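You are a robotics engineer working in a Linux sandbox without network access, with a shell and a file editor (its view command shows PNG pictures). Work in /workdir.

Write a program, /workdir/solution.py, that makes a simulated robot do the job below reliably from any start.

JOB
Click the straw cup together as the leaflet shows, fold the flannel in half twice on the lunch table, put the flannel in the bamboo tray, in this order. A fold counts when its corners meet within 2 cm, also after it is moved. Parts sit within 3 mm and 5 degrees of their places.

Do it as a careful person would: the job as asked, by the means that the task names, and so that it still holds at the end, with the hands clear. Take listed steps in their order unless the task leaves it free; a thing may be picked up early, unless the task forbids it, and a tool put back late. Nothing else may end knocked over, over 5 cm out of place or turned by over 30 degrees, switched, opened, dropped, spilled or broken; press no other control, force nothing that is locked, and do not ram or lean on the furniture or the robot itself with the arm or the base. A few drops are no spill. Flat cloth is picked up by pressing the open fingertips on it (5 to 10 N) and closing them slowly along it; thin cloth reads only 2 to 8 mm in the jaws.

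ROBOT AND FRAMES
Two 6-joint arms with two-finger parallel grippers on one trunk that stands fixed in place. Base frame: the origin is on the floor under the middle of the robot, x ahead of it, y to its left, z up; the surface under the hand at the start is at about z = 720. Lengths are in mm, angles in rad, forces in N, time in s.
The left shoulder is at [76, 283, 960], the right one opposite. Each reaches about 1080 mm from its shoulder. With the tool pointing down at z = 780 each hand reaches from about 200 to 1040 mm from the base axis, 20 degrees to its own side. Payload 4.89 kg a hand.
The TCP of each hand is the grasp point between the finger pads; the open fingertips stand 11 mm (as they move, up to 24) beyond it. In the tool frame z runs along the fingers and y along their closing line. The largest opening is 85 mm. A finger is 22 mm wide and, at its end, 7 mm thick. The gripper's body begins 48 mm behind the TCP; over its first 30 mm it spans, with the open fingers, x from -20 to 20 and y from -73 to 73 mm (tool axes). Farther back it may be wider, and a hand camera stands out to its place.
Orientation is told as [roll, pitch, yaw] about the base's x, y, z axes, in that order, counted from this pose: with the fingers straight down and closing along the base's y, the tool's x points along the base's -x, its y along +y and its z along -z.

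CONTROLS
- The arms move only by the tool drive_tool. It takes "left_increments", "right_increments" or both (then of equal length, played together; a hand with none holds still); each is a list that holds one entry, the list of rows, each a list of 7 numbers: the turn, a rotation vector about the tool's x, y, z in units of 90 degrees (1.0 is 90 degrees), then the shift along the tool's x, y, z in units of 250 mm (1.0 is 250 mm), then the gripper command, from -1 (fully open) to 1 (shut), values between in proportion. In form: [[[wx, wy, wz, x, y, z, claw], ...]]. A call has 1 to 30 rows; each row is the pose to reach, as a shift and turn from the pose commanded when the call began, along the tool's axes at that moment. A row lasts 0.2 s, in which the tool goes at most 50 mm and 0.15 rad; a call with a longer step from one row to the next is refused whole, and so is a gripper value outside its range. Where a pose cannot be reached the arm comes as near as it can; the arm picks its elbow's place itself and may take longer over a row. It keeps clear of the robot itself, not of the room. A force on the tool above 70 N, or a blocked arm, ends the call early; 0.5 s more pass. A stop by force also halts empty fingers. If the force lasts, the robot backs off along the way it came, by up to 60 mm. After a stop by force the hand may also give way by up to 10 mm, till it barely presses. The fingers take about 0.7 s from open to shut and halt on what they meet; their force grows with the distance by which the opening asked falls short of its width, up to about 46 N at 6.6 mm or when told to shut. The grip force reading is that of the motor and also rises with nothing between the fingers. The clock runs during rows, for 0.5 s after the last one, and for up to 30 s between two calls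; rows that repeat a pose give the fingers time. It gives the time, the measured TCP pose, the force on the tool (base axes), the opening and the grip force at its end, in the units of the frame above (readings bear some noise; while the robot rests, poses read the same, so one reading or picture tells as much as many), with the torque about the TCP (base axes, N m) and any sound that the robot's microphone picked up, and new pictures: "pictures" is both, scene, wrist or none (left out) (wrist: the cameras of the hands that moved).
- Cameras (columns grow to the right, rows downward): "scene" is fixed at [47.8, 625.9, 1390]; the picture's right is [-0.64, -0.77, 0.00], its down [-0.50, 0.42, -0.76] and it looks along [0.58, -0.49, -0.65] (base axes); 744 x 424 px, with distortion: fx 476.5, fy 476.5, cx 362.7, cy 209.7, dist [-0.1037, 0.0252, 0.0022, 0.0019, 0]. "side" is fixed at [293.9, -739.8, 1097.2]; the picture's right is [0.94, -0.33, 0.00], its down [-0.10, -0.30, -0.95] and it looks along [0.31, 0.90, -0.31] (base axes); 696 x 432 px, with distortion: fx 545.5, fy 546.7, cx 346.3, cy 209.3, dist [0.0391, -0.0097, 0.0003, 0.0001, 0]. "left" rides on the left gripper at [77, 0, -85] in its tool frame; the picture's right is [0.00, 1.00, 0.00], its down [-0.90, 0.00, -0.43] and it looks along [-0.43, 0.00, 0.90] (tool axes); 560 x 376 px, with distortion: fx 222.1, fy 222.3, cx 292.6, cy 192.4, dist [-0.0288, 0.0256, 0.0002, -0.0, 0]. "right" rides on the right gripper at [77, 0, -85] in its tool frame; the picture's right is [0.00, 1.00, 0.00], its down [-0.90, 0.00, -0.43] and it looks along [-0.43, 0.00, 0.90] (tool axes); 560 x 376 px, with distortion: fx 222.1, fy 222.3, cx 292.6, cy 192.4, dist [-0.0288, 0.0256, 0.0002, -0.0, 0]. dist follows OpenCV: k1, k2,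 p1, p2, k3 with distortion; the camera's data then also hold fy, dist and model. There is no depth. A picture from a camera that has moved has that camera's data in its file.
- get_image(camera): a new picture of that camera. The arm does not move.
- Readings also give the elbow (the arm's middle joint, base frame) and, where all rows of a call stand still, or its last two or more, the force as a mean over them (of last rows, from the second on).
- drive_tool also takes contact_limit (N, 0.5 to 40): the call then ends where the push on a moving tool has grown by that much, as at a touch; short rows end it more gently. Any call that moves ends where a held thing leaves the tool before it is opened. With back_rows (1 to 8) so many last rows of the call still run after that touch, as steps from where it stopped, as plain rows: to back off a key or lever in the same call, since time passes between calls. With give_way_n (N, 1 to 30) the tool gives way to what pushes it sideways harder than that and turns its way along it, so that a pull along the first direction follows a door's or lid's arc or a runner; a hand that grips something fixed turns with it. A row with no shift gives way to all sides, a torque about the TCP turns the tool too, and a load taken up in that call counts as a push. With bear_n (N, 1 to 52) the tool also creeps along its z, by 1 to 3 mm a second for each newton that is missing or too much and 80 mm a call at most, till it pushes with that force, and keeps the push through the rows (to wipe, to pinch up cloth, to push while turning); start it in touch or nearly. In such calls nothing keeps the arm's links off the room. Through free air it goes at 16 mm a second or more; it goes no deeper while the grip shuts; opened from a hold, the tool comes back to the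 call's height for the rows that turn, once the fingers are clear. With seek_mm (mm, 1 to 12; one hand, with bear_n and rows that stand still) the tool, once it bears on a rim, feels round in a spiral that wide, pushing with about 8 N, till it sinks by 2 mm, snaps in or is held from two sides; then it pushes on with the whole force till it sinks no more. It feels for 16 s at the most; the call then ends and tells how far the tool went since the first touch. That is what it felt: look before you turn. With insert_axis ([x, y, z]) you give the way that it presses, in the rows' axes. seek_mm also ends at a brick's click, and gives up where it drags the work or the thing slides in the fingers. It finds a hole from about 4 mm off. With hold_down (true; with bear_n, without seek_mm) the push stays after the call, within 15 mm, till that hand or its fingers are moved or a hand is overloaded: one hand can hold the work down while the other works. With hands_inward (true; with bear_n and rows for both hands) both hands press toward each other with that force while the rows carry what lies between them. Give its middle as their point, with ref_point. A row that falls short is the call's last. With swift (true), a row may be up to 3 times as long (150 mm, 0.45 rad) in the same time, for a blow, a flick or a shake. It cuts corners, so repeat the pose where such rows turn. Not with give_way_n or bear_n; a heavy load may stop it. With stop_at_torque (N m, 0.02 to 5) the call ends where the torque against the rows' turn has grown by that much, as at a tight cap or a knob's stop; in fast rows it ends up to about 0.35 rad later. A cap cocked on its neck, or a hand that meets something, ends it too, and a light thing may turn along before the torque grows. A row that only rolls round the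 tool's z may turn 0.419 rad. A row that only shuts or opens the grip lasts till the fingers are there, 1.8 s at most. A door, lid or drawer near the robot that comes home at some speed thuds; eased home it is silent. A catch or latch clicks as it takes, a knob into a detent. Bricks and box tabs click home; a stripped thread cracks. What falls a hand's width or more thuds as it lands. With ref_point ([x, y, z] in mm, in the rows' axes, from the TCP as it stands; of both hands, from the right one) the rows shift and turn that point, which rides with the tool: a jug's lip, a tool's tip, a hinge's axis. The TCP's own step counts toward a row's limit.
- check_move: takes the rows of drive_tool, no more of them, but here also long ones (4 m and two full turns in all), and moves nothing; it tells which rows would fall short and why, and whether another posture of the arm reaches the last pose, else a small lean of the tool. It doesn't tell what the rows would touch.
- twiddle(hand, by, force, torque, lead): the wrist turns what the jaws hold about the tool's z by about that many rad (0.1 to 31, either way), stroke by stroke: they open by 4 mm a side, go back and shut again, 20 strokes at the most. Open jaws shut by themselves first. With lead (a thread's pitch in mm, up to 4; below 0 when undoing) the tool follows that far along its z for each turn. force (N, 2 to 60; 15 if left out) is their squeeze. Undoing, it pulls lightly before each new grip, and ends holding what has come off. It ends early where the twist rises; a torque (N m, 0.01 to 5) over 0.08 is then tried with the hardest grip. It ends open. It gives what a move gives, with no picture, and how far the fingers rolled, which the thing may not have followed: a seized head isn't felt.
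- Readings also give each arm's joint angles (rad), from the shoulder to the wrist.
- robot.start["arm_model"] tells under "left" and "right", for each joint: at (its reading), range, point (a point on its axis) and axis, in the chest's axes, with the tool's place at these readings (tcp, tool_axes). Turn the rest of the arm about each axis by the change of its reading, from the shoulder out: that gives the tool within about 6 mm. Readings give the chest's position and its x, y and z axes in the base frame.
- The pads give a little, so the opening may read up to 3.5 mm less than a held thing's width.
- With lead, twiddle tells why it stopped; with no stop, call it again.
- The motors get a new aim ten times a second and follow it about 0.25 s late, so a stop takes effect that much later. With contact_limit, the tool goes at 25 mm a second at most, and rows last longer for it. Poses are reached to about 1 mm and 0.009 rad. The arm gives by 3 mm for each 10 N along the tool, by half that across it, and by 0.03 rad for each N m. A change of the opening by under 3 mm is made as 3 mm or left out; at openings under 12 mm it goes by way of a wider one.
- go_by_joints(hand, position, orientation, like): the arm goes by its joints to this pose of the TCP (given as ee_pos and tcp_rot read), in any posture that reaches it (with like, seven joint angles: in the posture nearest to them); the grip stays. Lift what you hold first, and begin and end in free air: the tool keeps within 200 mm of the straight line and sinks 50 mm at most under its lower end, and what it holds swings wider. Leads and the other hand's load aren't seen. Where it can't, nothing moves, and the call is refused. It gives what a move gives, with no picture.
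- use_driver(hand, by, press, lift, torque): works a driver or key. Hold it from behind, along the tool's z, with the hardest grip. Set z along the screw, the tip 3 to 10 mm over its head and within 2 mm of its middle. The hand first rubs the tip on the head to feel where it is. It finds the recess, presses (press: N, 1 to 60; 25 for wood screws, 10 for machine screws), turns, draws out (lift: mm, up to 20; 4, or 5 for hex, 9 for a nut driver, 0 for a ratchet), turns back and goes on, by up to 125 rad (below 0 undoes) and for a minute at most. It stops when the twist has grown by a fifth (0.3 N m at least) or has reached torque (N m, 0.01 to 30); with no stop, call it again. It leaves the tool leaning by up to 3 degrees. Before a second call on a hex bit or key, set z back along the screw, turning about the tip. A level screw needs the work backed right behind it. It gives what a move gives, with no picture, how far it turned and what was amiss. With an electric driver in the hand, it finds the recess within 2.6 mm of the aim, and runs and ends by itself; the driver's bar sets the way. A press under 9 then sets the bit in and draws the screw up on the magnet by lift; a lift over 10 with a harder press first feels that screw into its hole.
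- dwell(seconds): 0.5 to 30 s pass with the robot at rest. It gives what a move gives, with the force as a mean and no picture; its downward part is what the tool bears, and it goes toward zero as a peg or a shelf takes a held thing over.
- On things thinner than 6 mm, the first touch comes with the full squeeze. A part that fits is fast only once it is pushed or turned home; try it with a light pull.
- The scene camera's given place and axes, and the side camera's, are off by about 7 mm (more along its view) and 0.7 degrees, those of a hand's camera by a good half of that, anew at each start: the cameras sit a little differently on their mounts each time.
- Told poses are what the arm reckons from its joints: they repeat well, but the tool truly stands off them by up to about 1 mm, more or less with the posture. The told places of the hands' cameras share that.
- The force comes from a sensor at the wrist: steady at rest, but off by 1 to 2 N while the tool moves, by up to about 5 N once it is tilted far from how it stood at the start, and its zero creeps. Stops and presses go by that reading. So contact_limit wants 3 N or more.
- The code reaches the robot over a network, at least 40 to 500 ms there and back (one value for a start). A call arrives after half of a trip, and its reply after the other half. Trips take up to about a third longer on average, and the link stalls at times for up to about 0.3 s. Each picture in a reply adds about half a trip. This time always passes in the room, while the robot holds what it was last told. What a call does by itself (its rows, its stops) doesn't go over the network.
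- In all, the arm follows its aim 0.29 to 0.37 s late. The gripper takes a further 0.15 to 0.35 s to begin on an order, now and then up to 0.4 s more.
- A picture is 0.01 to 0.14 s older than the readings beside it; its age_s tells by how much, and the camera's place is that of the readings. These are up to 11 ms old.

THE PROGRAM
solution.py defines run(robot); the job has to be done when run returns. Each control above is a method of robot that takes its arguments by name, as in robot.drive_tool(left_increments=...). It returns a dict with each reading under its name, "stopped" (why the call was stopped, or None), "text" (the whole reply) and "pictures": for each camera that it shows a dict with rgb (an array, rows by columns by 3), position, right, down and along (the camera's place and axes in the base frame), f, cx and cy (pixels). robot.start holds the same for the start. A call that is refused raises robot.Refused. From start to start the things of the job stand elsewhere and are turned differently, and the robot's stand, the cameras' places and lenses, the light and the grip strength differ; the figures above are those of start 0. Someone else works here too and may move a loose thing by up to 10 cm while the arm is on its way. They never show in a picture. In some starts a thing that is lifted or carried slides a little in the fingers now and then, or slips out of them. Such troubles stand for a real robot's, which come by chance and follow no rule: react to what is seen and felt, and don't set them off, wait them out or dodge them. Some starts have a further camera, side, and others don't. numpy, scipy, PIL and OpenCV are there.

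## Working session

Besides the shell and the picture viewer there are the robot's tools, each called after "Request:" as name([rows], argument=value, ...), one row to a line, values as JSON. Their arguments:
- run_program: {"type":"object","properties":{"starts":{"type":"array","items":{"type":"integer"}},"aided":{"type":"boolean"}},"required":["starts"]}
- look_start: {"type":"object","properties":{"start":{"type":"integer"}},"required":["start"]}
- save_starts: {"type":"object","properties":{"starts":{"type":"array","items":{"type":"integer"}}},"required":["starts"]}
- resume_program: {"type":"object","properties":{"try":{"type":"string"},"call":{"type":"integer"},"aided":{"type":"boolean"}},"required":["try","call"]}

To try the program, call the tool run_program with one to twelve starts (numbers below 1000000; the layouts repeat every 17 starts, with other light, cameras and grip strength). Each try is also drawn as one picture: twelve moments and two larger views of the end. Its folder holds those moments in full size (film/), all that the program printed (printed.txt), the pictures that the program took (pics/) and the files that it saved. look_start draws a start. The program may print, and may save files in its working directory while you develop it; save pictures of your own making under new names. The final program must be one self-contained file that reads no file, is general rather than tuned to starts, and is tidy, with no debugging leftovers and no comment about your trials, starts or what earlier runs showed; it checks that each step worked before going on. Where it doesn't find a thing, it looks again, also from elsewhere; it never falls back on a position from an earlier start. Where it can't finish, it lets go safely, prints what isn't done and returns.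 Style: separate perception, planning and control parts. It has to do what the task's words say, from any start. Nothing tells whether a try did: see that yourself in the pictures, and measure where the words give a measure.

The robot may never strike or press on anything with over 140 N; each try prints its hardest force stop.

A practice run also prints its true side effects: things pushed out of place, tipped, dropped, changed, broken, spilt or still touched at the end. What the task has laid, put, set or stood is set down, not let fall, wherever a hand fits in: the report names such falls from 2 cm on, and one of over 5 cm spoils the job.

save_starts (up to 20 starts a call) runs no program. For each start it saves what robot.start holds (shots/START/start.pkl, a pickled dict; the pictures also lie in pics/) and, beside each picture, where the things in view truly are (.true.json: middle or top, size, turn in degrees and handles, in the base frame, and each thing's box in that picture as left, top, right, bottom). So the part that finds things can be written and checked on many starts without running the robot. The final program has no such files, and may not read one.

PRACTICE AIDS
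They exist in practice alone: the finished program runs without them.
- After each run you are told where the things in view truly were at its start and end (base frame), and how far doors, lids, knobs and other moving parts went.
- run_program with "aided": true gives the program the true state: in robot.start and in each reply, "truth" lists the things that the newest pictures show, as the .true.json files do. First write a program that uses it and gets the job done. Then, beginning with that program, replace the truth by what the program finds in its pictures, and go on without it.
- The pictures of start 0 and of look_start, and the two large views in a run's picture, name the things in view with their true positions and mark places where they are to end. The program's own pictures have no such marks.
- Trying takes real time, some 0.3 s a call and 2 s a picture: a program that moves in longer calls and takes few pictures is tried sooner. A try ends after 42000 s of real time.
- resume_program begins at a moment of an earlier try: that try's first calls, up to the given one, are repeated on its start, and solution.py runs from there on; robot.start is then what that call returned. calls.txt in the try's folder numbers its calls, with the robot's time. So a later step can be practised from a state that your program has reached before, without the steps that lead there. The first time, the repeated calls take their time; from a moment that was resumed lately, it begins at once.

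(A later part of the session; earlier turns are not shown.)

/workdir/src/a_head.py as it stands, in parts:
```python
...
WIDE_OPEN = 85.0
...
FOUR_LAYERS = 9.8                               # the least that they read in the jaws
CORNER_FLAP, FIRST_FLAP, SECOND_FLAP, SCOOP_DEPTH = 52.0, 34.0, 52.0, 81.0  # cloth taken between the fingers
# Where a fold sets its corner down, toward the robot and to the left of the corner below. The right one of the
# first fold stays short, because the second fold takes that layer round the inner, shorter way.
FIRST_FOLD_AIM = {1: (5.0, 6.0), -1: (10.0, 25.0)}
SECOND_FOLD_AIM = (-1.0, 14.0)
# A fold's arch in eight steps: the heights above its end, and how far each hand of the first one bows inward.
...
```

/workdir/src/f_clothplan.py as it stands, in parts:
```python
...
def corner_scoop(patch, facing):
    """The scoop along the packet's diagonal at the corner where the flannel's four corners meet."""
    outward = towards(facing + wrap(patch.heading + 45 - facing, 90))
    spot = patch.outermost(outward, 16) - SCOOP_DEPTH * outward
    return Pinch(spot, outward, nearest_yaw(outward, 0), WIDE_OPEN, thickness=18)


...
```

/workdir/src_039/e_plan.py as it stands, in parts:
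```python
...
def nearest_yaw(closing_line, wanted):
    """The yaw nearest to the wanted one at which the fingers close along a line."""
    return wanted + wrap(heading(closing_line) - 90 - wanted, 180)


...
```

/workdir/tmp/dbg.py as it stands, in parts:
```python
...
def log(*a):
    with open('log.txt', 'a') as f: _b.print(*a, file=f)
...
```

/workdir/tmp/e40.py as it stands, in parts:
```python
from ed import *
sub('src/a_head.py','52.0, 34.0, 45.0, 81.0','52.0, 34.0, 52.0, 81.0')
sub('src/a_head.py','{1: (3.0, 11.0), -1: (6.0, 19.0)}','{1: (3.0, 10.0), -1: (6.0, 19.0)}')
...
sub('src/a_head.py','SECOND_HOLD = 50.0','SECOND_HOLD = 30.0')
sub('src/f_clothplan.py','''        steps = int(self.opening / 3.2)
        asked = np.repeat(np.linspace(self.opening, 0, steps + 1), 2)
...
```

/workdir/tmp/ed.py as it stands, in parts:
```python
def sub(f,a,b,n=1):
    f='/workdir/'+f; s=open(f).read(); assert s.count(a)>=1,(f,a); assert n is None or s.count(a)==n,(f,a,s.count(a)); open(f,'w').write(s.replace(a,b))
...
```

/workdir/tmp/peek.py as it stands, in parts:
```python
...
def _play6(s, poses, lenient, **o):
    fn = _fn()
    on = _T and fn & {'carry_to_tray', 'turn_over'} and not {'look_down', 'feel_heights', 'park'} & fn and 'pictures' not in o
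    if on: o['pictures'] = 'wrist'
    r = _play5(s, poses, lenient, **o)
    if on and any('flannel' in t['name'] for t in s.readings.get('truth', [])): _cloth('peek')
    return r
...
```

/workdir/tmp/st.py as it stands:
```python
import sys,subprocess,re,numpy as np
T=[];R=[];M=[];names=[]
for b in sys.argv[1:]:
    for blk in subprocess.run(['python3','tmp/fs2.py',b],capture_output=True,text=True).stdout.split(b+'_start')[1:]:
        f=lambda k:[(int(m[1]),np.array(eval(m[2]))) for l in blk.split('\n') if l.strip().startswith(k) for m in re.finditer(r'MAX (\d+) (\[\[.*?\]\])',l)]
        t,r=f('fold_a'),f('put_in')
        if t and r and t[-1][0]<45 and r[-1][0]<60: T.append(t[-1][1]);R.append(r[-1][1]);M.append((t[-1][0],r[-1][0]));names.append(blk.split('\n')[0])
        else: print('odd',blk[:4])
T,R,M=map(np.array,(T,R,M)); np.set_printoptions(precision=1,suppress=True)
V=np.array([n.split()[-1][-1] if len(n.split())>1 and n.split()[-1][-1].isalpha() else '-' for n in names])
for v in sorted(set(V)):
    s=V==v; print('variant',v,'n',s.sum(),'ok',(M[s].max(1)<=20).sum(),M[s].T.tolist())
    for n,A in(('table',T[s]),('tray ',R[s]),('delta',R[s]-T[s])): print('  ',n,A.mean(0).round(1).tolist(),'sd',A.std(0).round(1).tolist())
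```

View /workdir/runs/041_start352/film.png

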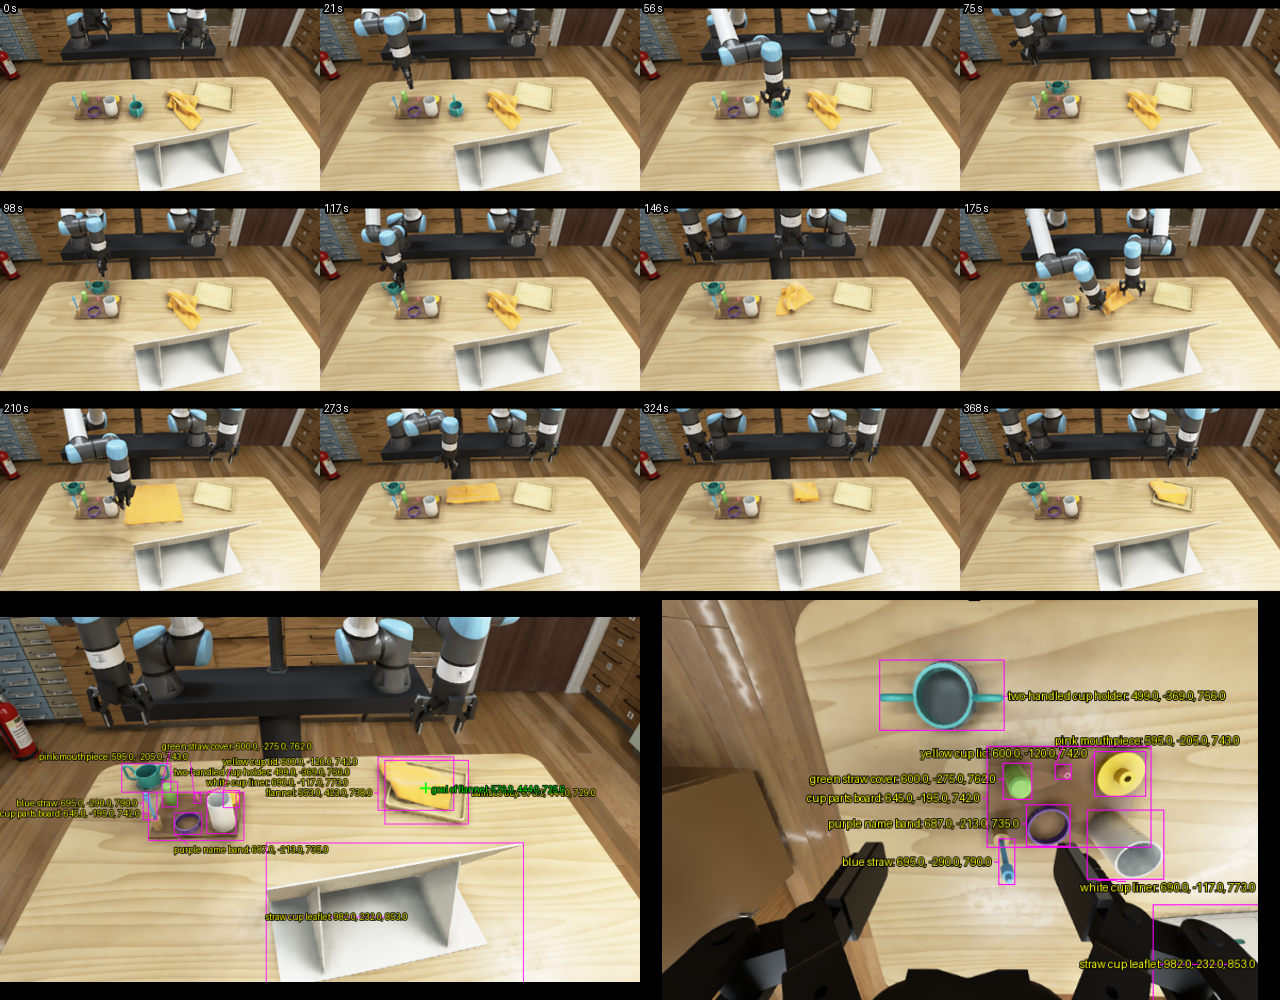

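```bash
cd /workdir/tmp; python3 - <<'E'
from ed import *
sub('src/f_clothplan.py','nearest_yaw(outward, 0), WIDE_OPEN, thickness=18)','nearest_yaw(outward, 0), SCOOP_DEPTH + 14, thickness=18)')
sub('src/a_head.py','52.0, 34.0, 52.0, 81.0','52.0, 34.0, 52.0, 64.0')
sub('src/a_head.py','{1: (5.0, 6.0), -1: (10.0, 25.0)}','{1: (5.0, 7.0), -1: (10.0, 23.0)}')
sub('src/a_head.py','SECOND_FOLD_AIM = (-1.0, 14.0)','SECOND_FOLD_AIM = (-1.0, 16.0)')
sub('tmp/peek.py',"fn & {'carry_to_tray', 'turn_over'}","fn & _PEEK")
E
cd ..; cat > tmp/var.py <<'E'

_CAP = 800
_PEEK = {'carry_to_tray'}
def _variant(k):
    v = 'BC'[k % 2]
    globals().update(dict(B=dict(SCOOP_DEPTH=64), C=dict(SCOOP_DEPTH=48, FOUR_LAYERS=7))[v])
    log('VAR', k, v)
E
python3 tmp/build.py dbg nocup var peek
```

```text
2157 lines
```

Request:
run_program(starts=[365,366,367,368,369,370,371,372,373,374,375,377], aided=true)

```text
start 365: the program ran to its end; ended at 342 s after 107 calls; force stops 0; side effects: none; picture: runs/042_start365/film.png
truly, at the start (base frame, mm): two-handled cup holder middle [749.0, 29.0, 756.0], turned -30.0 degrees; white cup liner middle [738.0, -119.0, 773.0], turned -91.0 degrees; purple name band middle [734.0, -215.0, 735.0], turned -91.0 degrees; blue straw middle [742.0, -292.0, 790.0], turned -91.0 degrees; yellow cup lid middle [648.0, -121.0, 742.0], turned -91.0 degrees; pink mouthpiece middle [642.0, -206.0, 743.0], turned -91.0 degrees; green straw cover middle [647.0, -276.0, 762.0], turned -91.0 degrees; flannel middle [696.0, 244.0, 739.0], its own corners [[599.0, 256.0, 723.0], [682.0, 183.0, 723.0], [871.0, 275.0, 723.0], [661.0, 351.0, 725.0]], 38% lying open; lunch table top [850.0, 150.0, 720.0], turned 180.0 degrees; cloth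 tray top [711.0, 452.0, 725.0], turned -101.0 degrees; cup parts board middle [693.0, -196.0, 742.0], turned -91.0 degrees; bamboo tray middle [711.0, 452.0, 729.0], turned -101.0 degrees; straw cup leaflet middle [1020.0, 261.0, 853.0], turned -108.0 degrees
truly, at the end (base frame, mm): two-handled cup holder middle [547.0, -371.0, 756.0], turned -90.0 degrees; white cup liner middle [738.0, -119.0, 773.0], turned -91.0 degrees; purple name band middle [734.0, -215.0, 735.0], turned -91.0 degrees; blue straw middle [742.0, -292.0, 790.0], turned -91.0 degrees; yellow cup lid middle [648.0, -121.0, 742.0], turned -91.0 degrees; pink mouthpiece middle [642.0, -206.0, 743.0], turned -91.0 degrees; green straw cover middle [647.0, -276.0, 762.0], turned -91.0 degrees; flannel middle [716.0, 460.0, 738.0], its own corners [[785.0, 532.0, 728.0], [782.0, 523.0, 751.0], [783.0, 518.0, 740.0], [784.0, 530.0, 734.0]], 27% lying open; lunch table top [850.0, 150.0, 720.0], turned 180.0 degrees; cloth tray top [711.0, 452.0, 725.0], turned -101.0 degrees; bamboo tray middle [711.0, 452.0, 729.0], turned -101.0 degrees; cup parts board middle [693.0, -196.0, 742.0], turned -91.0 degrees; straw cup leaflet middle [1020.0, 261.0, 853.0], turned -108.0 degrees

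start 366: the program ran to its end; ended at 361 s after 107 calls; force stops 0; side effects: none; picture: runs/042_start366/film.png
truly, at the start (base frame, mm): two-handled cup holder middle [707.0, -201.0, 756.0], turned -3.0 degrees; white cup liner middle [687.0, -318.0, 773.0], turned -92.0 degrees; purple name band middle [681.0, -414.0, 735.0], turned -92.0 degrees; blue straw middle [686.0, -491.0, 790.0], turned -92.0 degrees; yellow cup lid middle [597.0, -318.0, 742.0], turned -92.0 degrees; pink mouthpiece middle [589.0, -402.0, 743.0], turned -92.0 degrees; green straw cover middle [592.0, -472.0, 762.0], turned -92.0 degrees; flannel middle [645.0, 45.0, 738.0], its own corners [[549.0, 57.0, 723.0], [632.0, -17.0, 723.0], [821.0, 77.0, 723.0], [611.0, 152.0, 725.0]], 38% lying open; lunch table top [800.0, -50.0, 720.0], turned -180.0 degrees; cloth tray top [546.0, 285.0, 725.0], turned -93.0 degrees; cup parts board middle [640.0, -394.0, 742.0], turned -92.0 degrees; bamboo tray middle [546.0, 285.0, 729.0], turned -93.0 degrees
truly, at the end (base frame, mm): two-handled cup holder middle [499.0, -574.0, 756.0], turned -90.0 degrees; white cup liner middle [687.0, -318.0, 773.0], turned -92.0 degrees; purple name band middle [681.0, -414.0, 735.0], turned -92.0 degrees; blue straw middle [686.0, -491.0, 790.0], turned -92.0 degrees; yellow cup lid middle [597.0, -318.0, 742.0], turned -92.0 degrees; pink mouthpiece middle [589.0, -402.0, 743.0], turned -92.0 degrees; green straw cover middle [592.0, -472.0, 762.0], turned -92.0 degrees; flannel middle [526.0, 293.0, 740.0], its own corners [[484.0, 358.0, 728.0], [472.0, 370.0, 746.0], [469.0, 366.0, 739.0], [470.0, 375.0, 733.0]], 26% lying open; lunch table top [800.0, -50.0, 720.0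], turned -180.0 degrees; cloth tray top [546.0, 285.0, 725.0], turned -93.0 degrees; bamboo tray middle [546.0, 285.0, 729.0], turned -93.0 degrees; cup parts board middle [640.0, -394.0, 742.0], turned -92.0 degrees

start 367: the program ran to its end; ended at 421 s after 128 calls; force stops 0; side effects: none; picture: runs/042_start367/film.png
truly, at the start (base frame, mm): two-handled cup holder middle [752.0, -77.0, 756.0], turned -5.0 degrees; white cup liner middle [800.0, -220.0, 769.0], turned 107.0 degrees; purple name band middle [737.0, -313.0, 735.0], turned -90.0 degrees; blue straw middle [745.0, -390.0, 790.0], turned -90.0 degrees; yellow cup lid middle [650.0, -220.0, 742.0], turned -90.0 degrees; pink mouthpiece middle [645.0, -305.0, 743.0], turned -90.0 degrees; green straw cover middle [650.0, -375.0, 762.0], turned -90.0 degrees; flannel middle [695.0, 145.0, 739.0], its own corners [[599.0, 156.0, 723.0], [682.0, 83.0, 723.0], [870.0, 173.0, 723.0], [658.0, 243.0, 744.0]], 37% lying open; lunch table top [850.0, 50.0, 720.0], turned 180.0 degrees; cloth tray top [637.0, 355.0, 725.0], turned -103.0 degrees; bamboo tray middle [637.0, 355.0, 729.0], turned -103.0 degrees; cup parts board middle [695.0, -295.0, 742.0], turned -90.0 degrees
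truly, at the end (base frame, mm): two-handled cup holder middle [546.0, -469.0, 756.0], turned -90.0 degrees; white cup liner middle [800.0, -220.0, 769.0], turned 107.0 degrees; purple name band middle [737.0, -313.0, 735.0], turned -90.0 degrees; blue straw middle [745.0, -390.0, 790.0], turned -90.0 degrees; yellow cup lid middle [650.0, -220.0, 742.0], turned -90.0 degrees; pink mouthpiece middle [645.0, -305.0, 743.0], turned -90.0 degrees; green straw cover middle [650.0, -375.0, 762.0], turned -90.0 degrees; flannel middle [647.0, 353.0, 739.0], its own corners [[726.0, 414.0, 732.0], [713.0, 406.0, 746.0], [702.0, 419.0, 740.0], [723.0, 414.0, 741.0]], 26% lying open; lunch table top [850.0, 50.0, 720.0], turned 180.0 degrees; cloth tray top [637.0, 355.0, 725.0], turned -103.0 degrees; bamboo tray middle [637.0, 355.0, 729.0], turned -103.0 degrees; cup parts board middle [695.0, -295.0, 742.0], turned -90.0 degrees; straw cup leaflet middle [1033.0, 112.0, 853.0], turned -80.0 degrees

start 368: the program ran to its end; ended at 413 s after 116 calls; force stops 0; side effects: none; picture: runs/042_start368/film.png
truly, at the start (base frame, mm): two-handled cup holder middle [714.0, -121.0, 756.0], turned 93.0 degrees; white cup liner middle [740.0, -267.0, 773.0], turned -90.0 degrees; purple name band middle [737.0, -363.0, 735.0], turned -90.0 degrees; blue straw middle [745.0, -440.0, 790.0], turned -90.0 degrees; yellow cup lid middle [650.0, -270.0, 742.0], turned -90.0 degrees; pink mouthpiece middle [645.0, -355.0, 743.0], turned -90.0 degrees; green straw cover middle [650.0, -425.0, 762.0], turned -90.0 degrees; flannel middle [695.0, 95.0, 738.0], its own corners [[599.0, 107.0, 723.0], [682.0, 33.0, 723.0], [871.0, 126.0, 723.0],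 [661.0, 201.0, 725.0]], 38% lying open; lunch table top [850.0, 0.0, 720.0], turned 180.0 degrees; cloth tray top [718.0, 350.0, 725.0], turned -112.0 degrees; cup parts board middle [695.0, -345.0, 742.0], turned -90.0 degrees; bamboo tray middle [718.0, 350.0, 729.0], turned -112.0 degrees
truly, at the end (base frame, mm): two-handled cup holder middle [546.0, -520.0, 756.0], turned 90.0 degrees; white cup liner middle [740.0, -267.0, 773.0], turned -90.0 degrees; purple name band middle [737.0, -363.0, 735.0], turned -90.0 degrees; blue straw middle [745.0, -440.0, 790.0], turned -90.0 degrees; yellow cup lid middle [650.0, -270.0, 742.0], turned -90.0 degrees; pink mouthpiece middle [645.0, -355.0, 743.0], turned -90.0 degrees; green straw cover middle [650.0, -425.0, 762.0], turned -90.0 degrees; flannel middle [734.0, 348.0, 737.0], its own corners [[807.0, 400.0, 728.0], [815.0, 400.0, 749.0], [821.0, 397.0, 740.0], [820.0, 397.0, 733.0]], 27% lying open; lunch table top [850.0, 0.0, 720.0], turned 180.0 degrees; cloth tray top [718.0, 350.0, 725.0], turned -112.0 degrees; bamboo tray middle [718.0, 350.0, 729.0], turned -112.0 degrees; cup parts board middle [695.0, -345.0, 742.0], turned -90.0 degrees; straw cup leaflet middle [1015.0, -1.0, 853.0], turned -80.0 degrees

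start 369: the program ran to its end; ended at 418 s after 120 calls; force stops 0; side effects: none; picture: runs/042_start369/film.png
truly, at the start (base frame, mm): two-handled cup holder middle [682.0, 9.0, 756.0], turned -168.0 degrees; white cup liner middle [690.0, -117.0, 773.0], turned -90.0 degrees; purple name band middle [687.0, -213.0, 735.0], turned -90.0 degrees; blue straw middle [695.0, -290.0, 790.0], turned -90.0 degrees; yellow cup lid middle [600.0, -120.0, 742.0], turned -90.0 degrees; pink mouthpiece middle [595.0, -205.0, 743.0], turned -90.0 degrees; green straw cover middle [600.0, -275.0, 762.0], turned -90.0 degrees; flannel middle [645.0, 245.0, 740.0], its own corners [[550.0, 258.0, 723.0], [632.0, 183.0, 723.0], [820.0, 278.0, 723.0], [613.0, 352.0, 741.0]], 37% lying open; lunch table top [800.0, 150.0, 720.0], turned 180.0 degrees; cloth tray top [576.0, 444.0, 725.0], turned -111.0 degrees; bamboo tray middle [576.0, 444.0, 729.0], turned -111.0 degrees; cup parts board middle [645.0, -195.0, 742.0], turned -90.0 degrees
truly, at the end (base frame, mm): two-handled cup holder middle [499.0, -372.0, 756.0], turned -90.0 degrees; white cup liner middle [690.0, -117.0, 773.0], turned -90.0 degrees; purple name band middle [687.0, -213.0, 735.0], turned -90.0 degrees; blue straw middle [695.0, -290.0, 790.0], turned -90.0 degrees; yellow cup lid middle [600.0, -120.0, 742.0], turned -90.0 degrees; pink mouthpiece middle [595.0, -205.0, 743.0], turned -90.0 degrees; green straw cover middle [600.0, -275.0, 762.0], turned -90.0 degrees; flannel middle [564.0, 453.0, 737.0], its own corners [[530.0, 550.0, 728.0], [541.0, 535.0, 753.0], [538.0, 535.0, 743.0], [537.0, 551.0, 738.0]], 28% lying open; lunch table top [800.0, 150.0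, 720.0], turned 180.0 degrees; cloth tray top [576.0, 444.0, 725.0], turned -111.0 degrees; bamboo tray middle [576.0, 444.0, 729.0], turned -111.0 degrees; cup parts board middle [645.0, -195.0, 742.0], turned -90.0 degrees; straw cup leaflet middle [982.0, 232.0, 853.0], turned -81.0 degrees

start 370: the program ran to its end; ended at 413 s after 127 calls; force stops 0; side effects: none; picture: runs/042_start370/film.png
truly, at the start (base frame, mm): two-handled cup holder middle [603.0, -72.0, 756.0], turned 84.0 degrees; white cup liner middle [640.0, -217.0, 773.0], turned -90.0 degrees; purple name band middle [637.0, -313.0, 735.0], turned -90.0 degrees; blue straw middle [645.0, -390.0, 790.0], turned -90.0 degrees; yellow cup lid middle [550.0, -220.0, 742.0], turned -90.0 degrees; pink mouthpiece middle [545.0, -305.0, 743.0], turned -90.0 degrees; green straw cover middle [550.0, -375.0, 762.0], turned -90.0 degrees; flannel middle [595.0, 145.0, 738.0], its own corners [[499.0, 157.0, 723.0], [582.0, 83.0, 723.0], [771.0, 176.0, 723.0], [561.0, 251.0, 725.0]], 38% lying open; lunch table top [750.0, 50.0, 720.0], turned 180.0 degrees; cloth tray top [535.0, 386.0, 725.0], turned -96.0 degrees; cup parts board middle [595.0, -295.0, 742.0], turned -90.0 degrees; bamboo tray middle [535.0, 386.0, 729.0], turned -96.0 degrees
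truly, at the end (base frame, mm): two-handled cup holder middle [448.0, -469.0, 756.0], turned 90.0 degrees; white cup liner middle [640.0, -217.0, 773.0], turned -90.0 degrees; purple name band middle [637.0, -313.0, 735.0], turned -90.0 degrees; blue straw middle [645.0, -390.0, 790.0], turned -90.0 degrees; yellow cup lid middle [550.0, -220.0, 742.0], turned -90.0 degrees; pink mouthpiece middle [545.0, -305.0, 743.0], turned -90.0 degrees; green straw cover middle [550.0, -375.0, 762.0], turned -90.0 degrees; flannel middle [546.0, 392.0, 737.0], its own corners [[602.0, 464.0, 728.0], [607.0, 462.0, 749.0], [623.0, 461.0, 739.0], [616.0, 463.0, 734.0]], 28% lying open; lunch table top [750.0, 50.0, 720.0], turned 180.0 degrees; cloth tray top [535.0, 386.0, 725.0], turned -96.0 degrees; bamboo tray middle [535.0, 386.0, 729.0], turned -96.0 degrees; cup parts board middle [595.0, -295.0, 742.0], turned -90.0 degrees

start 371: the program ran to its end; ended at 335 s after 103 calls; force stops 0; side effects: none; picture: runs/042_start371/film.png
truly, at the start (base frame, mm): two-handled cup holder middle [623.0, -137.0, 756.0], turned 17.0 degrees; white cup liner middle [640.0, -267.0, 773.0], turned -90.0 degrees; purple name band middle [637.0, -363.0, 735.0], turned -90.0 degrees; blue straw middle [645.0, -440.0, 790.0], turned -90.0 degrees; yellow cup lid middle [550.0, -270.0, 742.0], turned -90.0 degrees; pink mouthpiece middle [699.0, -269.0, 728.0], turned -23.0 degrees; green straw cover middle [550.0, -425.0, 762.0], turned -90.0 degrees; flannel middle [596.0, 94.0, 739.0], its own corners [[500.0, 107.0, 723.0], [582.0, 33.0, 723.0], [770.0, 128.0, 723.0], [566.0, 199.0, 724.0]], 36% lying open; lunch table top [750.0, 0.0, 720.0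], turned 180.0 degrees; cloth tray top [584.0, 306.0, 725.0], turned -105.0 degrees; cup parts board middle [595.0, -345.0, 742.0], turned -90.0 degrees; bamboo tray middle [584.0, 306.0, 729.0], turned -105.0 degrees
truly, at the end (base frame, mm): two-handled cup holder middle [448.0, -520.0, 756.0], turned 90.0 degrees; white cup liner middle [640.0, -267.0, 773.0], turned -90.0 degrees; purple name band middle [637.0, -363.0, 735.0], turned -90.0 degrees; blue straw middle [645.0, -440.0, 790.0], turned -90.0 degrees; yellow cup lid middle [550.0, -270.0, 742.0], turned -90.0 degrees; pink mouthpiece middle [699.0, -269.0, 728.0], turned -23.0 degrees; green straw cover middle [550.0, -425.0, 762.0], turned -90.0 degrees; flannel middle [592.0, 307.0, 738.0], its own corners [[672.0, 369.0, 728.0], [658.0, 369.0, 751.0], [648.0, 373.0, 739.0], [665.0, 368.0, 734.0]], 26% lying open; lunch table top [750.0, 0.0, 720.0], turned 180.0 degrees; cloth tray top [584.0, 306.0, 725.0], turned -105.0 degrees; bamboo tray middle [584.0, 306.0, 729.0], turned -105.0 degrees; cup parts board middle [595.0, -345.0, 742.0], turned -90.0 degrees; straw cup leaflet middle [914.0, 86.0, 853.0], turned -83.0 degrees

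start 372: the program ran to its end; ended at 442 s after 142 calls; force stops 0; side effects: none; picture: runs/042_start372/film.png
truly, at the start (base frame, mm): two-handled cup holder middle [709.0, -54.0, 756.0], turned 176.0 degrees; white cup liner middle [690.0, -167.0, 773.0], turned -90.0 degrees; purple name band middle [687.0, -263.0, 735.0], turned -90.0 degrees; blue straw middle [695.0, -340.0, 790.0], turned -90.0 degrees; yellow cup lid middle [600.0, -170.0, 742.0], turned -90.0 degrees; pink mouthpiece middle [595.0, -255.0, 743.0], turned -90.0 degrees; green straw cover middle [600.0, -325.0, 762.0], turned -90.0 degrees; flannel middle [645.0, 195.0, 739.0], its own corners [[550.0, 207.0, 723.0], [632.0, 133.0, 723.0], [819.0, 223.0, 723.0], [607.0, 297.0, 740.0]], 36% lying open; lunch table top [800.0, 100.0, 720.0], turned 180.0 degrees; cloth tray top [599.0, 415.0, 725.0], turned -111.0 degrees; cup parts board middle [645.0, -245.0, 742.0], turned -90.0 degrees; bamboo tray middle [599.0, 415.0, 729.0], turned -111.0 degrees; straw cup leaflet middle [974.0, 219.0, 853.0], turned -77.0 degrees
truly, at the end (base frame, mm): two-handled cup holder middle [497.0, -420.0, 756.0], turned 90.0 degrees; white cup liner middle [690.0, -167.0, 773.0], turned -90.0 degrees; purple name band middle [687.0, -263.0, 735.0], turned -90.0 degrees; blue straw middle [695.0, -340.0, 790.0], turned -90.0 degrees; yellow cup lid middle [600.0, -170.0, 742.0], turned -90.0 degrees; pink mouthpiece middle [595.0, -255.0, 743.0], turned -90.0 degrees; green straw cover middle [600.0, -325.0, 762.0], turned -90.0 degrees; flannel middle [586.0, 406.0, 741.0], its own corners [[573.0, 478.0, 728.0], [575.0, 499.0, 746.0], [572.0, 503.0, 736.0],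 [568.0, 499.0, 731.0]], 27% lying open; lunch table top [800.0, 100.0, 720.0], turned 180.0 degrees; cloth tray top [599.0, 415.0, 725.0], turned -111.0 degrees; bamboo tray middle [599.0, 415.0, 729.0], turned -111.0 degrees; cup parts board middle [645.0, -245.0, 742.0], turned -90.0 degrees; straw cup leaflet middle [974.0, 219.0, 853.0], turned -77.0 degrees

start 373: the program ran to its end; ended at 437 s after 130 calls; force stops 0; side effects: none; picture: runs/042_start373/film.png
truly, at the start (base frame, mm): two-handled cup holder middle [776.0, -101.0, 756.0], turned -129.0 degrees; white cup liner middle [755.0, -272.0, 773.0], turned -96.0 degrees; purple name band middle [742.0, -367.0, 735.0], turned -96.0 degrees; blue straw middle [742.0, -445.0, 790.0], turned -96.0 degrees; yellow cup lid middle [665.0, -265.0, 742.0], turned -96.0 degrees; pink mouthpiece middle [651.0, -349.0, 743.0], turned -96.0 degrees; green straw cover middle [649.0, -419.0, 762.0], turned -96.0 degrees; flannel middle [695.0, 95.0, 738.0], its own corners [[599.0, 107.0, 723.0], [682.0, 33.0, 723.0], [871.0, 126.0, 723.0], [661.0, 201.0, 725.0]], 38% lying open; lunch table top [850.0, 0.0, 720.0], turned 180.0 degrees; cloth tray top [654.0, 338.0, 725.0], turned -57.0 degrees; bamboo tray middle [654.0, 338.0, 729.0], turned -57.0 degrees; cup parts board middle [702.0, -345.0, 742.0], turned -96.0 degrees
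truly, at the end (base frame, mm): two-handled cup holder middle [546.0, -531.0, 756.0], turned -90.0 degrees; white cup liner middle [755.0, -272.0, 773.0], turned -96.0 degrees; purple name band middle [742.0, -367.0, 735.0], turned -96.0 degrees; blue straw middle [742.0, -445.0, 790.0], turned -96.0 degrees; yellow cup lid middle [665.0, -265.0, 742.0], turned -96.0 degrees; pink mouthpiece middle [651.0, -349.0, 743.0], turned -96.0 degrees; green straw cover middle [649.0, -419.0, 762.0], turned -96.0 degrees; flannel middle [630.0, 335.0, 738.0], its own corners [[488.0, 348.0, 729.0], [650.0, 431.0, 740.0], [672.0, 442.0, 733.0], [672.0, 439.0, 728.0]], 37% lying open; lunch table top [850.0, 0.0, 720.0], turned 180.0 degrees; cloth tray top [654.0, 338.0, 725.0], turned -57.0 degrees; bamboo tray middle [654.0, 338.0, 729.0], turned -57.0 degrees; cup parts board middle [702.0, -345.0, 742.0], turned -96.0 degrees
Not done: put the flannel in the tray (the flannel hangs over the rim).

start 374: the program ran to its end; ended at 409 s after 115 calls; force stops 0; side effects: none; picture: runs/042_start374/film.png
truly, at the start (base frame, mm): two-handled cup holder middle [649.0, -45.0, 756.0], turned -11.0 degrees; white cup liner middle [646.0, -169.0, 773.0], turned -93.0 degrees; purple name band middle [639.0, -264.0, 735.0], turned -93.0 degrees; blue straw middle [644.0, -342.0, 790.0], turned -93.0 degrees; yellow cup lid middle [556.0, -168.0, 742.0], turned -93.0 degrees; pink mouthpiece middle [548.0, -252.0, 743.0], turned -93.0 degrees; green straw cover middle [549.0, -322.0, 762.0], turned -93.0 degrees; flannel middle [595.0, 195.0, 738.0], its own corners [[499.0, 207.0, 723.0], [582.0, 133.0, 723.0], [771.0, 226.0, 723.0],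 [561.0, 301.0, 725.0]], 38% lying open; lunch table top [750.0, 100.0, 720.0], turned 180.0 degrees; cloth tray top [519.0, 421.0, 725.0], turned -70.0 degrees; straw cup leaflet middle [914.0, 163.0, 853.0], turned -75.0 degrees; bamboo tray middle [519.0, 421.0, 729.0], turned -70.0 degrees; cup parts board middle [598.0, -245.0, 742.0], turned -93.0 degrees
truly, at the end (base frame, mm): two-handled cup holder middle [447.0, -425.0, 756.0], turned -90.0 degrees; white cup liner middle [646.0, -169.0, 773.0], turned -93.0 degrees; purple name band middle [639.0, -264.0, 735.0], turned -93.0 degrees; blue straw middle [644.0, -342.0, 790.0], turned -93.0 degrees; yellow cup lid middle [556.0, -168.0, 742.0], turned -93.0 degrees; pink mouthpiece middle [548.0, -252.0, 743.0], turned -93.0 degrees; green straw cover middle [549.0, -322.0, 762.0], turned -93.0 degrees; flannel middle [520.0, 428.0, 738.0], its own corners [[561.0, 523.0, 728.0], [557.0, 506.0, 748.0], [553.0, 506.0, 740.0], [555.0, 519.0, 734.0]], 27% lying open; lunch table top [750.0, 100.0, 720.0], turned 180.0 degrees; cloth tray top [519.0, 421.0, 725.0], turned -70.0 degrees; bamboo tray middle [519.0, 421.0, 729.0], turned -70.0 degrees; cup parts board middle [598.0, -245.0, 742.0], turned -93.0 degrees; straw cup leaflet middle [914.0, 163.0, 853.0], turned -75.0 degrees

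start 375: the program ran to its end; ended at 348 s after 101 calls; force stops 0; side effects: none; picture: runs/042_start375/film.png
truly, at the start (base frame, mm): two-handled cup holder middle [673.0, -20.0, 756.0], turned 111.0 degrees; white cup liner middle [690.0, -167.0, 773.0], turned -90.0 degrees; purple name band middle [687.0, -263.0, 735.0], turned -90.0 degrees; blue straw middle [695.0, -340.0, 790.0], turned -90.0 degrees; yellow cup lid middle [600.0, -170.0, 742.0], turned -90.0 degrees; pink mouthpiece middle [595.0, -255.0, 743.0], turned -90.0 degrees; green straw cover middle [600.0, -325.0, 762.0], turned -90.0 degrees; flannel middle [645.0, 195.0, 738.0], its own corners [[549.0, 207.0, 723.0], [632.0, 133.0, 723.0], [821.0, 226.0, 723.0], [611.0, 301.0, 725.0]], 38% lying open; lunch table top [800.0, 100.0, 720.0], turned 180.0 degrees; cloth tray top [665.0, 436.0, 725.0], turned -86.0 degrees; cup parts board middle [645.0, -245.0, 742.0], turned -90.0 degrees; bamboo tray middle [665.0, 436.0, 729.0], turned -86.0 degrees
truly, at the end (base frame, mm): two-handled cup holder middle [497.0, -421.0, 756.0], turned 90.0 degrees; white cup liner middle [690.0, -167.0, 773.0], turned -90.0 degrees; purple name band middle [687.0, -263.0, 735.0], turned -90.0 degrees; blue straw middle [695.0, -340.0, 790.0], turned -90.0 degrees; yellow cup lid middle [600.0, -170.0, 742.0], turned -90.0 degrees; pink mouthpiece middle [595.0, -255.0, 743.0], turned -90.0 degrees; green straw cover middle [600.0, -325.0, 762.0], turned -90.0 degrees; flannel middle [664.0, 445.0, 737.0], its own corners [[721.0, 519.0, 728.0], [727.0, 517.0, 753.0], [735.0, 518.0, 741.0], [733.0, 517.0, 734.0]], 27% lying open; lunch table top [800.0, 100.0, 720.0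], turned 180.0 degrees; cloth tray top [665.0, 436.0, 725.0], turned -86.0 degrees; bamboo tray middle [665.0, 436.0, 729.0], turned -86.0 degrees; cup parts board middle [645.0, -245.0, 742.0], turned -90.0 degrees

start 377: the program ran to its end; ended at 361 s after 109 calls; force stops 0; side effects: none; picture: runs/042_start377/film.png
truly, at the start (base frame, mm): two-handled cup holder middle [764.0, -62.0, 756.0], turned -139.0 degrees; white cup liner middle [761.0, -222.0, 773.0], turned -95.0 degrees; purple name band middle [750.0, -317.0, 735.0], turned -95.0 degrees; blue straw middle [752.0, -395.0, 790.0], turned -95.0 degrees; yellow cup lid middle [671.0, -218.0, 742.0], turned -95.0 degrees; pink mouthpiece middle [659.0, -302.0, 743.0], turned -95.0 degrees; green straw cover middle [658.0, -372.0, 762.0], turned -95.0 degrees; flannel middle [695.0, 145.0, 738.0], its own corners [[599.0, 157.0, 723.0], [682.0, 83.0, 723.0], [871.0, 176.0, 723.0], [661.0, 251.0, 725.0]], 38% lying open; lunch table top [850.0, 50.0, 720.0], turned 180.0 degrees; cloth tray top [612.0, 354.0, 725.0], turned -65.0 degrees; cup parts board middle [710.0, -296.0, 742.0], turned -95.0 degrees; bamboo tray middle [612.0, 354.0, 729.0], turned -65.0 degrees
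truly, at the end (base frame, mm): two-handled cup holder middle [546.0, -478.0, 756.0], turned -90.0 degrees; white cup liner middle [761.0, -222.0, 773.0], turned -95.0 degrees; purple name band middle [750.0, -317.0, 735.0], turned -95.0 degrees; blue straw middle [752.0, -395.0, 790.0], turned -95.0 degrees; yellow cup lid middle [671.0, -218.0, 742.0], turned -95.0 degrees; pink mouthpiece middle [659.0, -302.0, 743.0], turned -95.0 degrees; green straw cover middle [658.0, -372.0, 762.0], turned -95.0 degrees; flannel middle [619.0, 374.0, 736.0], its own corners [[639.0, 460.0, 728.0], [646.0, 463.0, 749.0], [658.0, 468.0, 738.0], [658.0, 469.0, 729.0]], 28% lying open; lunch table top [850.0, 50.0, 720.0], turned 180.0 degrees; cloth tray top [612.0, 354.0, 725.0], turned -65.0 degrees; bamboo tray middle [612.0, 354.0, 729.0], turned -65.0 degrees; cup parts board middle [710.0, -296.0, 742.0], turned -95.0 degrees
```

```bash
cd /workdir; python3 tmp/fs2.py 042 | grep -v spread; python3 tmp/st.py 042
```

```text
042_start365 8B 
   fold_o: SLIDE (1.0 y108 t11 [300,289,301,299]r9) f5/0 f5/-0 g3.5 z14,13 g2,4 s-6,32 t29 [292,141,302,145]r6 
   fold_a: f8/-0 g6.8 MAX 7 [[3,-6],[1,-3],[1,1]] z[3,9,14,32] t37 [143,140,149,151]r5 
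   put_in: f14/-1 g11.2 MAX 14 [[-2,-1],[-14,-2],[-9,-3]] z[8,14,20,31] t41 [149,152,164,149]r14
042_start366 9C 
   fold_o: SLIDE (0.99 y-86 t12 [301,289,298,299]r8) f4/-0 f5/-0 g3.6 z15,19 g3,5 s-5,37 t25 [292,144,302,144]r8 
   fold_a: f7/-0 g6.4 MAX 13 [[4,-4],[7,-11],[3,-10]] z[3,9,16,32] t40 [143,147,142,141]r8 
   put_in: f15/-1 g8.4 MAX 22 [[17,14],[16,5],[14,10]] z[8,13,19,26] t44 [169,155,144,142]r10
042_start367 10B 
   fold_o: f5/-1 f5/-0 g2.5 z23,15 g-3,16 s-8,36 t36 [292,149,300,144]r9 
   fold_a: f7/-1 g7.6 MAX 21 [[3,-5],[14,-16],[-1,-4]] z[3,15,14,32] t43 [132,149,143,141]r9 
   put_in: f14/-1 g9.2 MAX 22 [[0,-5],[7,-21],[0,-6]] z[3,14,13,22] t43 [133,148,147,140]r8 f13/-1 g10.4 MAX 27 [[-1,-8],[5,-27],[-8,-9]] z[7,16,14,19] t44 [131,147,148,137]r7 f14/-1 g10.9 MAX 25 [[0,-3],[3,-24],[-9,-12]] z[12,21,20,26] t48 [145,144,140,136]r6
042_start368 11C 
   fold_o: f5/-0 f5/-0 g3.6 z18,21 g1,4 s-9,32 t29 [294,145,300,145]r11 
   fold_a: f7/-0 g6.8 MAX 9 [[4,-8],[3,-1],[0,-1]] z[3,8,14,33] t46 [135,151,135,138]r7 
   put_in: f15/-1 g8.4 MAX 14 [[0,13],[0,14],[2,8]] z[8,13,20,29] t34 [150,152,145,157]r5
042_start369 12B 
   fold_o: SLIDE (1.0 y112 t10 [302,290,299,299]r8) f5/-1 f5/-1 g2.6 z25,12 g-5,6 s-3,35 t37 [299,142,299,146]r9 
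   fold_a: f7/-1 g6.7 MAX 8 [[1,2],[3,-5],[-1,-5]] z[3,16,20,34] t37 [143,154,143,140]r7 
   put_in: f14/-1 g9.6 MAX 15 [[0,2],[1,-13],[0,-7]] z[3,15,18,27] t38 [140,153,147,141]r7 f13/-1 g11.2 MAX 19 [[-6,4],[-14,-9],[-17,-8]] z[8,18,23,33] t42 [146,154,149,161]r13
042_start370 13C 
   fold_o: f5/-0 f5/-0 g2.3 z18,13 g4,10 s-5,38 t26 [288,144,299,146]r9 
   fold_a: f7/-1 g6.3 MAX 10 [[6,-3],[10,3],[2,6]] z[3,8,14,33] t37 [141,151,160,149]r11 
   put_in: f14/-1 g7.6 MAX 11 [[5,-4],[9,5],[5,7]] z[3,8,14,24] t35 [145,151,158,148]r10 f14/-1 g7.6 MAX 10 [[3,0],[8,7],[2,5]] z[3,9,14,24] t36 [149,151,156,146]r9 f14/-1 g7.6 MAX 21 [[-1,14],[-4,21],[-2,5]] z[8,14,19,29] t35 [151,153,156,176]r14
042_start371 14B 
   fold_o: f5/-0 f4/-1 g2.8 z19,13 g-1,10 s-10,38 t33 [292,146,301,145]r12 
   fold_a: f7/0 g6.5 MAX 18 [[2,-8],[11,-15],[0,-3]] z[3,9,14,32] t41 [134,147,145,136]r8 
   put_in: f14/-1 g10.5 MAX 24 [[-1,-7],[3,-24],[-1,-14]] z[8,14,19,31] t44 [151,149,142,139]r6
042_start372 15C 
   fold_o: f5/-0 f5/-1 g4.1 z15,13 g1,11 s-4,35 t33 [294,149,302,144]r10 
   fold_a: f7/-0 g6.8 MAX 11 [[2,-3],[6,7],[-2,2]] z[3,8,13,35] t48 [155,149,138,142]r9 
   put_in: f14/-1 g7.7 MAX 10 [[0,1],[3,7],[-3,10]] z[3,9,14,25] t47 [154,153,139,146]r7 f14/-1 g7.7 MAX 9 [[-2,3],[0,8],[-4,9]] z[3,8,14,24] t45 [153,152,142,144]r7 f14/-1 g8.0 MAX 25 [[16,14],[16,20],[11,18]] z[8,11,16,26] t46 [155,151,157,129]r8
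042_start373 16B 
   fold_o: f5/0 f5/-0 g2.5 z16,13 g5,8 s-2,29 t29 [291,147,303,146]r11 
   fold_a: f8/-0 g7.6 MAX 12 [[7,1],[11,6],[7,-5]] z[3,9,16,33] t36 [158,147,149,144]r8 
   put_in: f14/-0 g10.1 MAX 11 [[6,3],[7,8],[7,-2]] z[3,10,16,23] t32 [155,153,153,146]r7 f14/-0 g9.7 MAX 13 [[4,5],[4,9],[4,-4]] z[3,10,15,24] t33 [158,151,154,141]r9 f14/-0 g10.4 MAX 207 [[-88,185],[-86,188],[-76,165]] z[9,8,13,20] t38 [138,208,140,228]r34 !!nel hangs over the rim
042_start374 0B 
   fold_o: f4/-0 f5/-0 g2.9 z14,12 g4,11 s-7,36 t32 [289,147,301,145]r11 
   fold_a: f7/-0 g7.2 MAX 10 [[6,-7],[10,-1],[2,-1]] z[3,9,15,34] t43 [140,150,152,150]r12 
   put_in: f13/-1 g9.9 MAX 10 [[1,-6],[2,-10],[-3,-3]] z[3,8,14,25] t42 [136,153,155,141]r12 f13/-1 g10.7 MAX 19 [[-1,-7],[-13,-14],[-14,-10]] z[8,14,20,28] t42 [142,149,151,135]r15
042_start375 1C 
   fold_o: f4/-0 f4/-0 g3.5 z15,12 g2,10 s1,35 t29 [295,146,302,145]r10 
   fold_a: f7/-1 g6.6 MAX 9 [[4,1],[8,5],[1,1]] z[3,9,16,34] t38 [143,150,154,142]r7 
   put_in: f14/-1 g8.0 MAX 14 [[-3,12],[-2,14],[-2,6]] z[8,14,21,33] t36 [150,148,146,161]r6
042_start377 3C 
   fold_o: f5/-1 f5/-0 g2.4 z16,16 g0,9 s1,38 t29 [293,145,298,144]r11 
   fold_a: f7/-1 g6.4 MAX 7 [[2,2],[2,1],[1,-5]] z[3,9,19,31] t33 [148,155,141,144]r7 
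   put_in: f14/-1 g8.3 MAX 21 [[0,21],[-1,21],[0,8]] z[8,9,18,29] t33 [152,152,152,173]r10
odd 373 
variant B n 5 ok 3 [[7, 21, 8, 18, 10], [14, 25, 19, 24, 19]]
   table [[3.0, -4.8], [7.8, -8.0], [0.2, -2.4]] sd [[1.7, 3.5], [5.0, 6.3], [1.2, 2.2]]
   tray  [[-2.0, -2.8], [-7.0, -14.6], [-10.0, -9.4]] sd [[2.1, 4.1], [8.2, 8.6], [5.4, 3.8]]
   delta [[-5.0, 2.0], [-14.8, -6.6], [-10.2, -7.0]] sd [[1.8, 1.7], [5.2, 4.8], [5.6, 3.0]]
variant C n 6 ok 2 [[13, 9, 10, 11, 9, 7], [22, 14, 21, 25, 14, 21]]
   table [[3.7, -2.5], [6.0, 0.7], [0.8, -1.2]] sd [[1.4, 3.3], [2.8, 5.8], [1.6, 5.1]]
   tray  [[4.8, 14.7], [4.2, 15.8], [3.8, 9.2]] sd [[8.3, 2.9], [8.5, 5.7], [6.3, 4.3]]
   delta [[1.2, 17.2], [-1.8, 15.2], [3.0, 10.3]] sd [[8.9, 3.1], [8.9, 3.5], [6.7, 7.0]]
```

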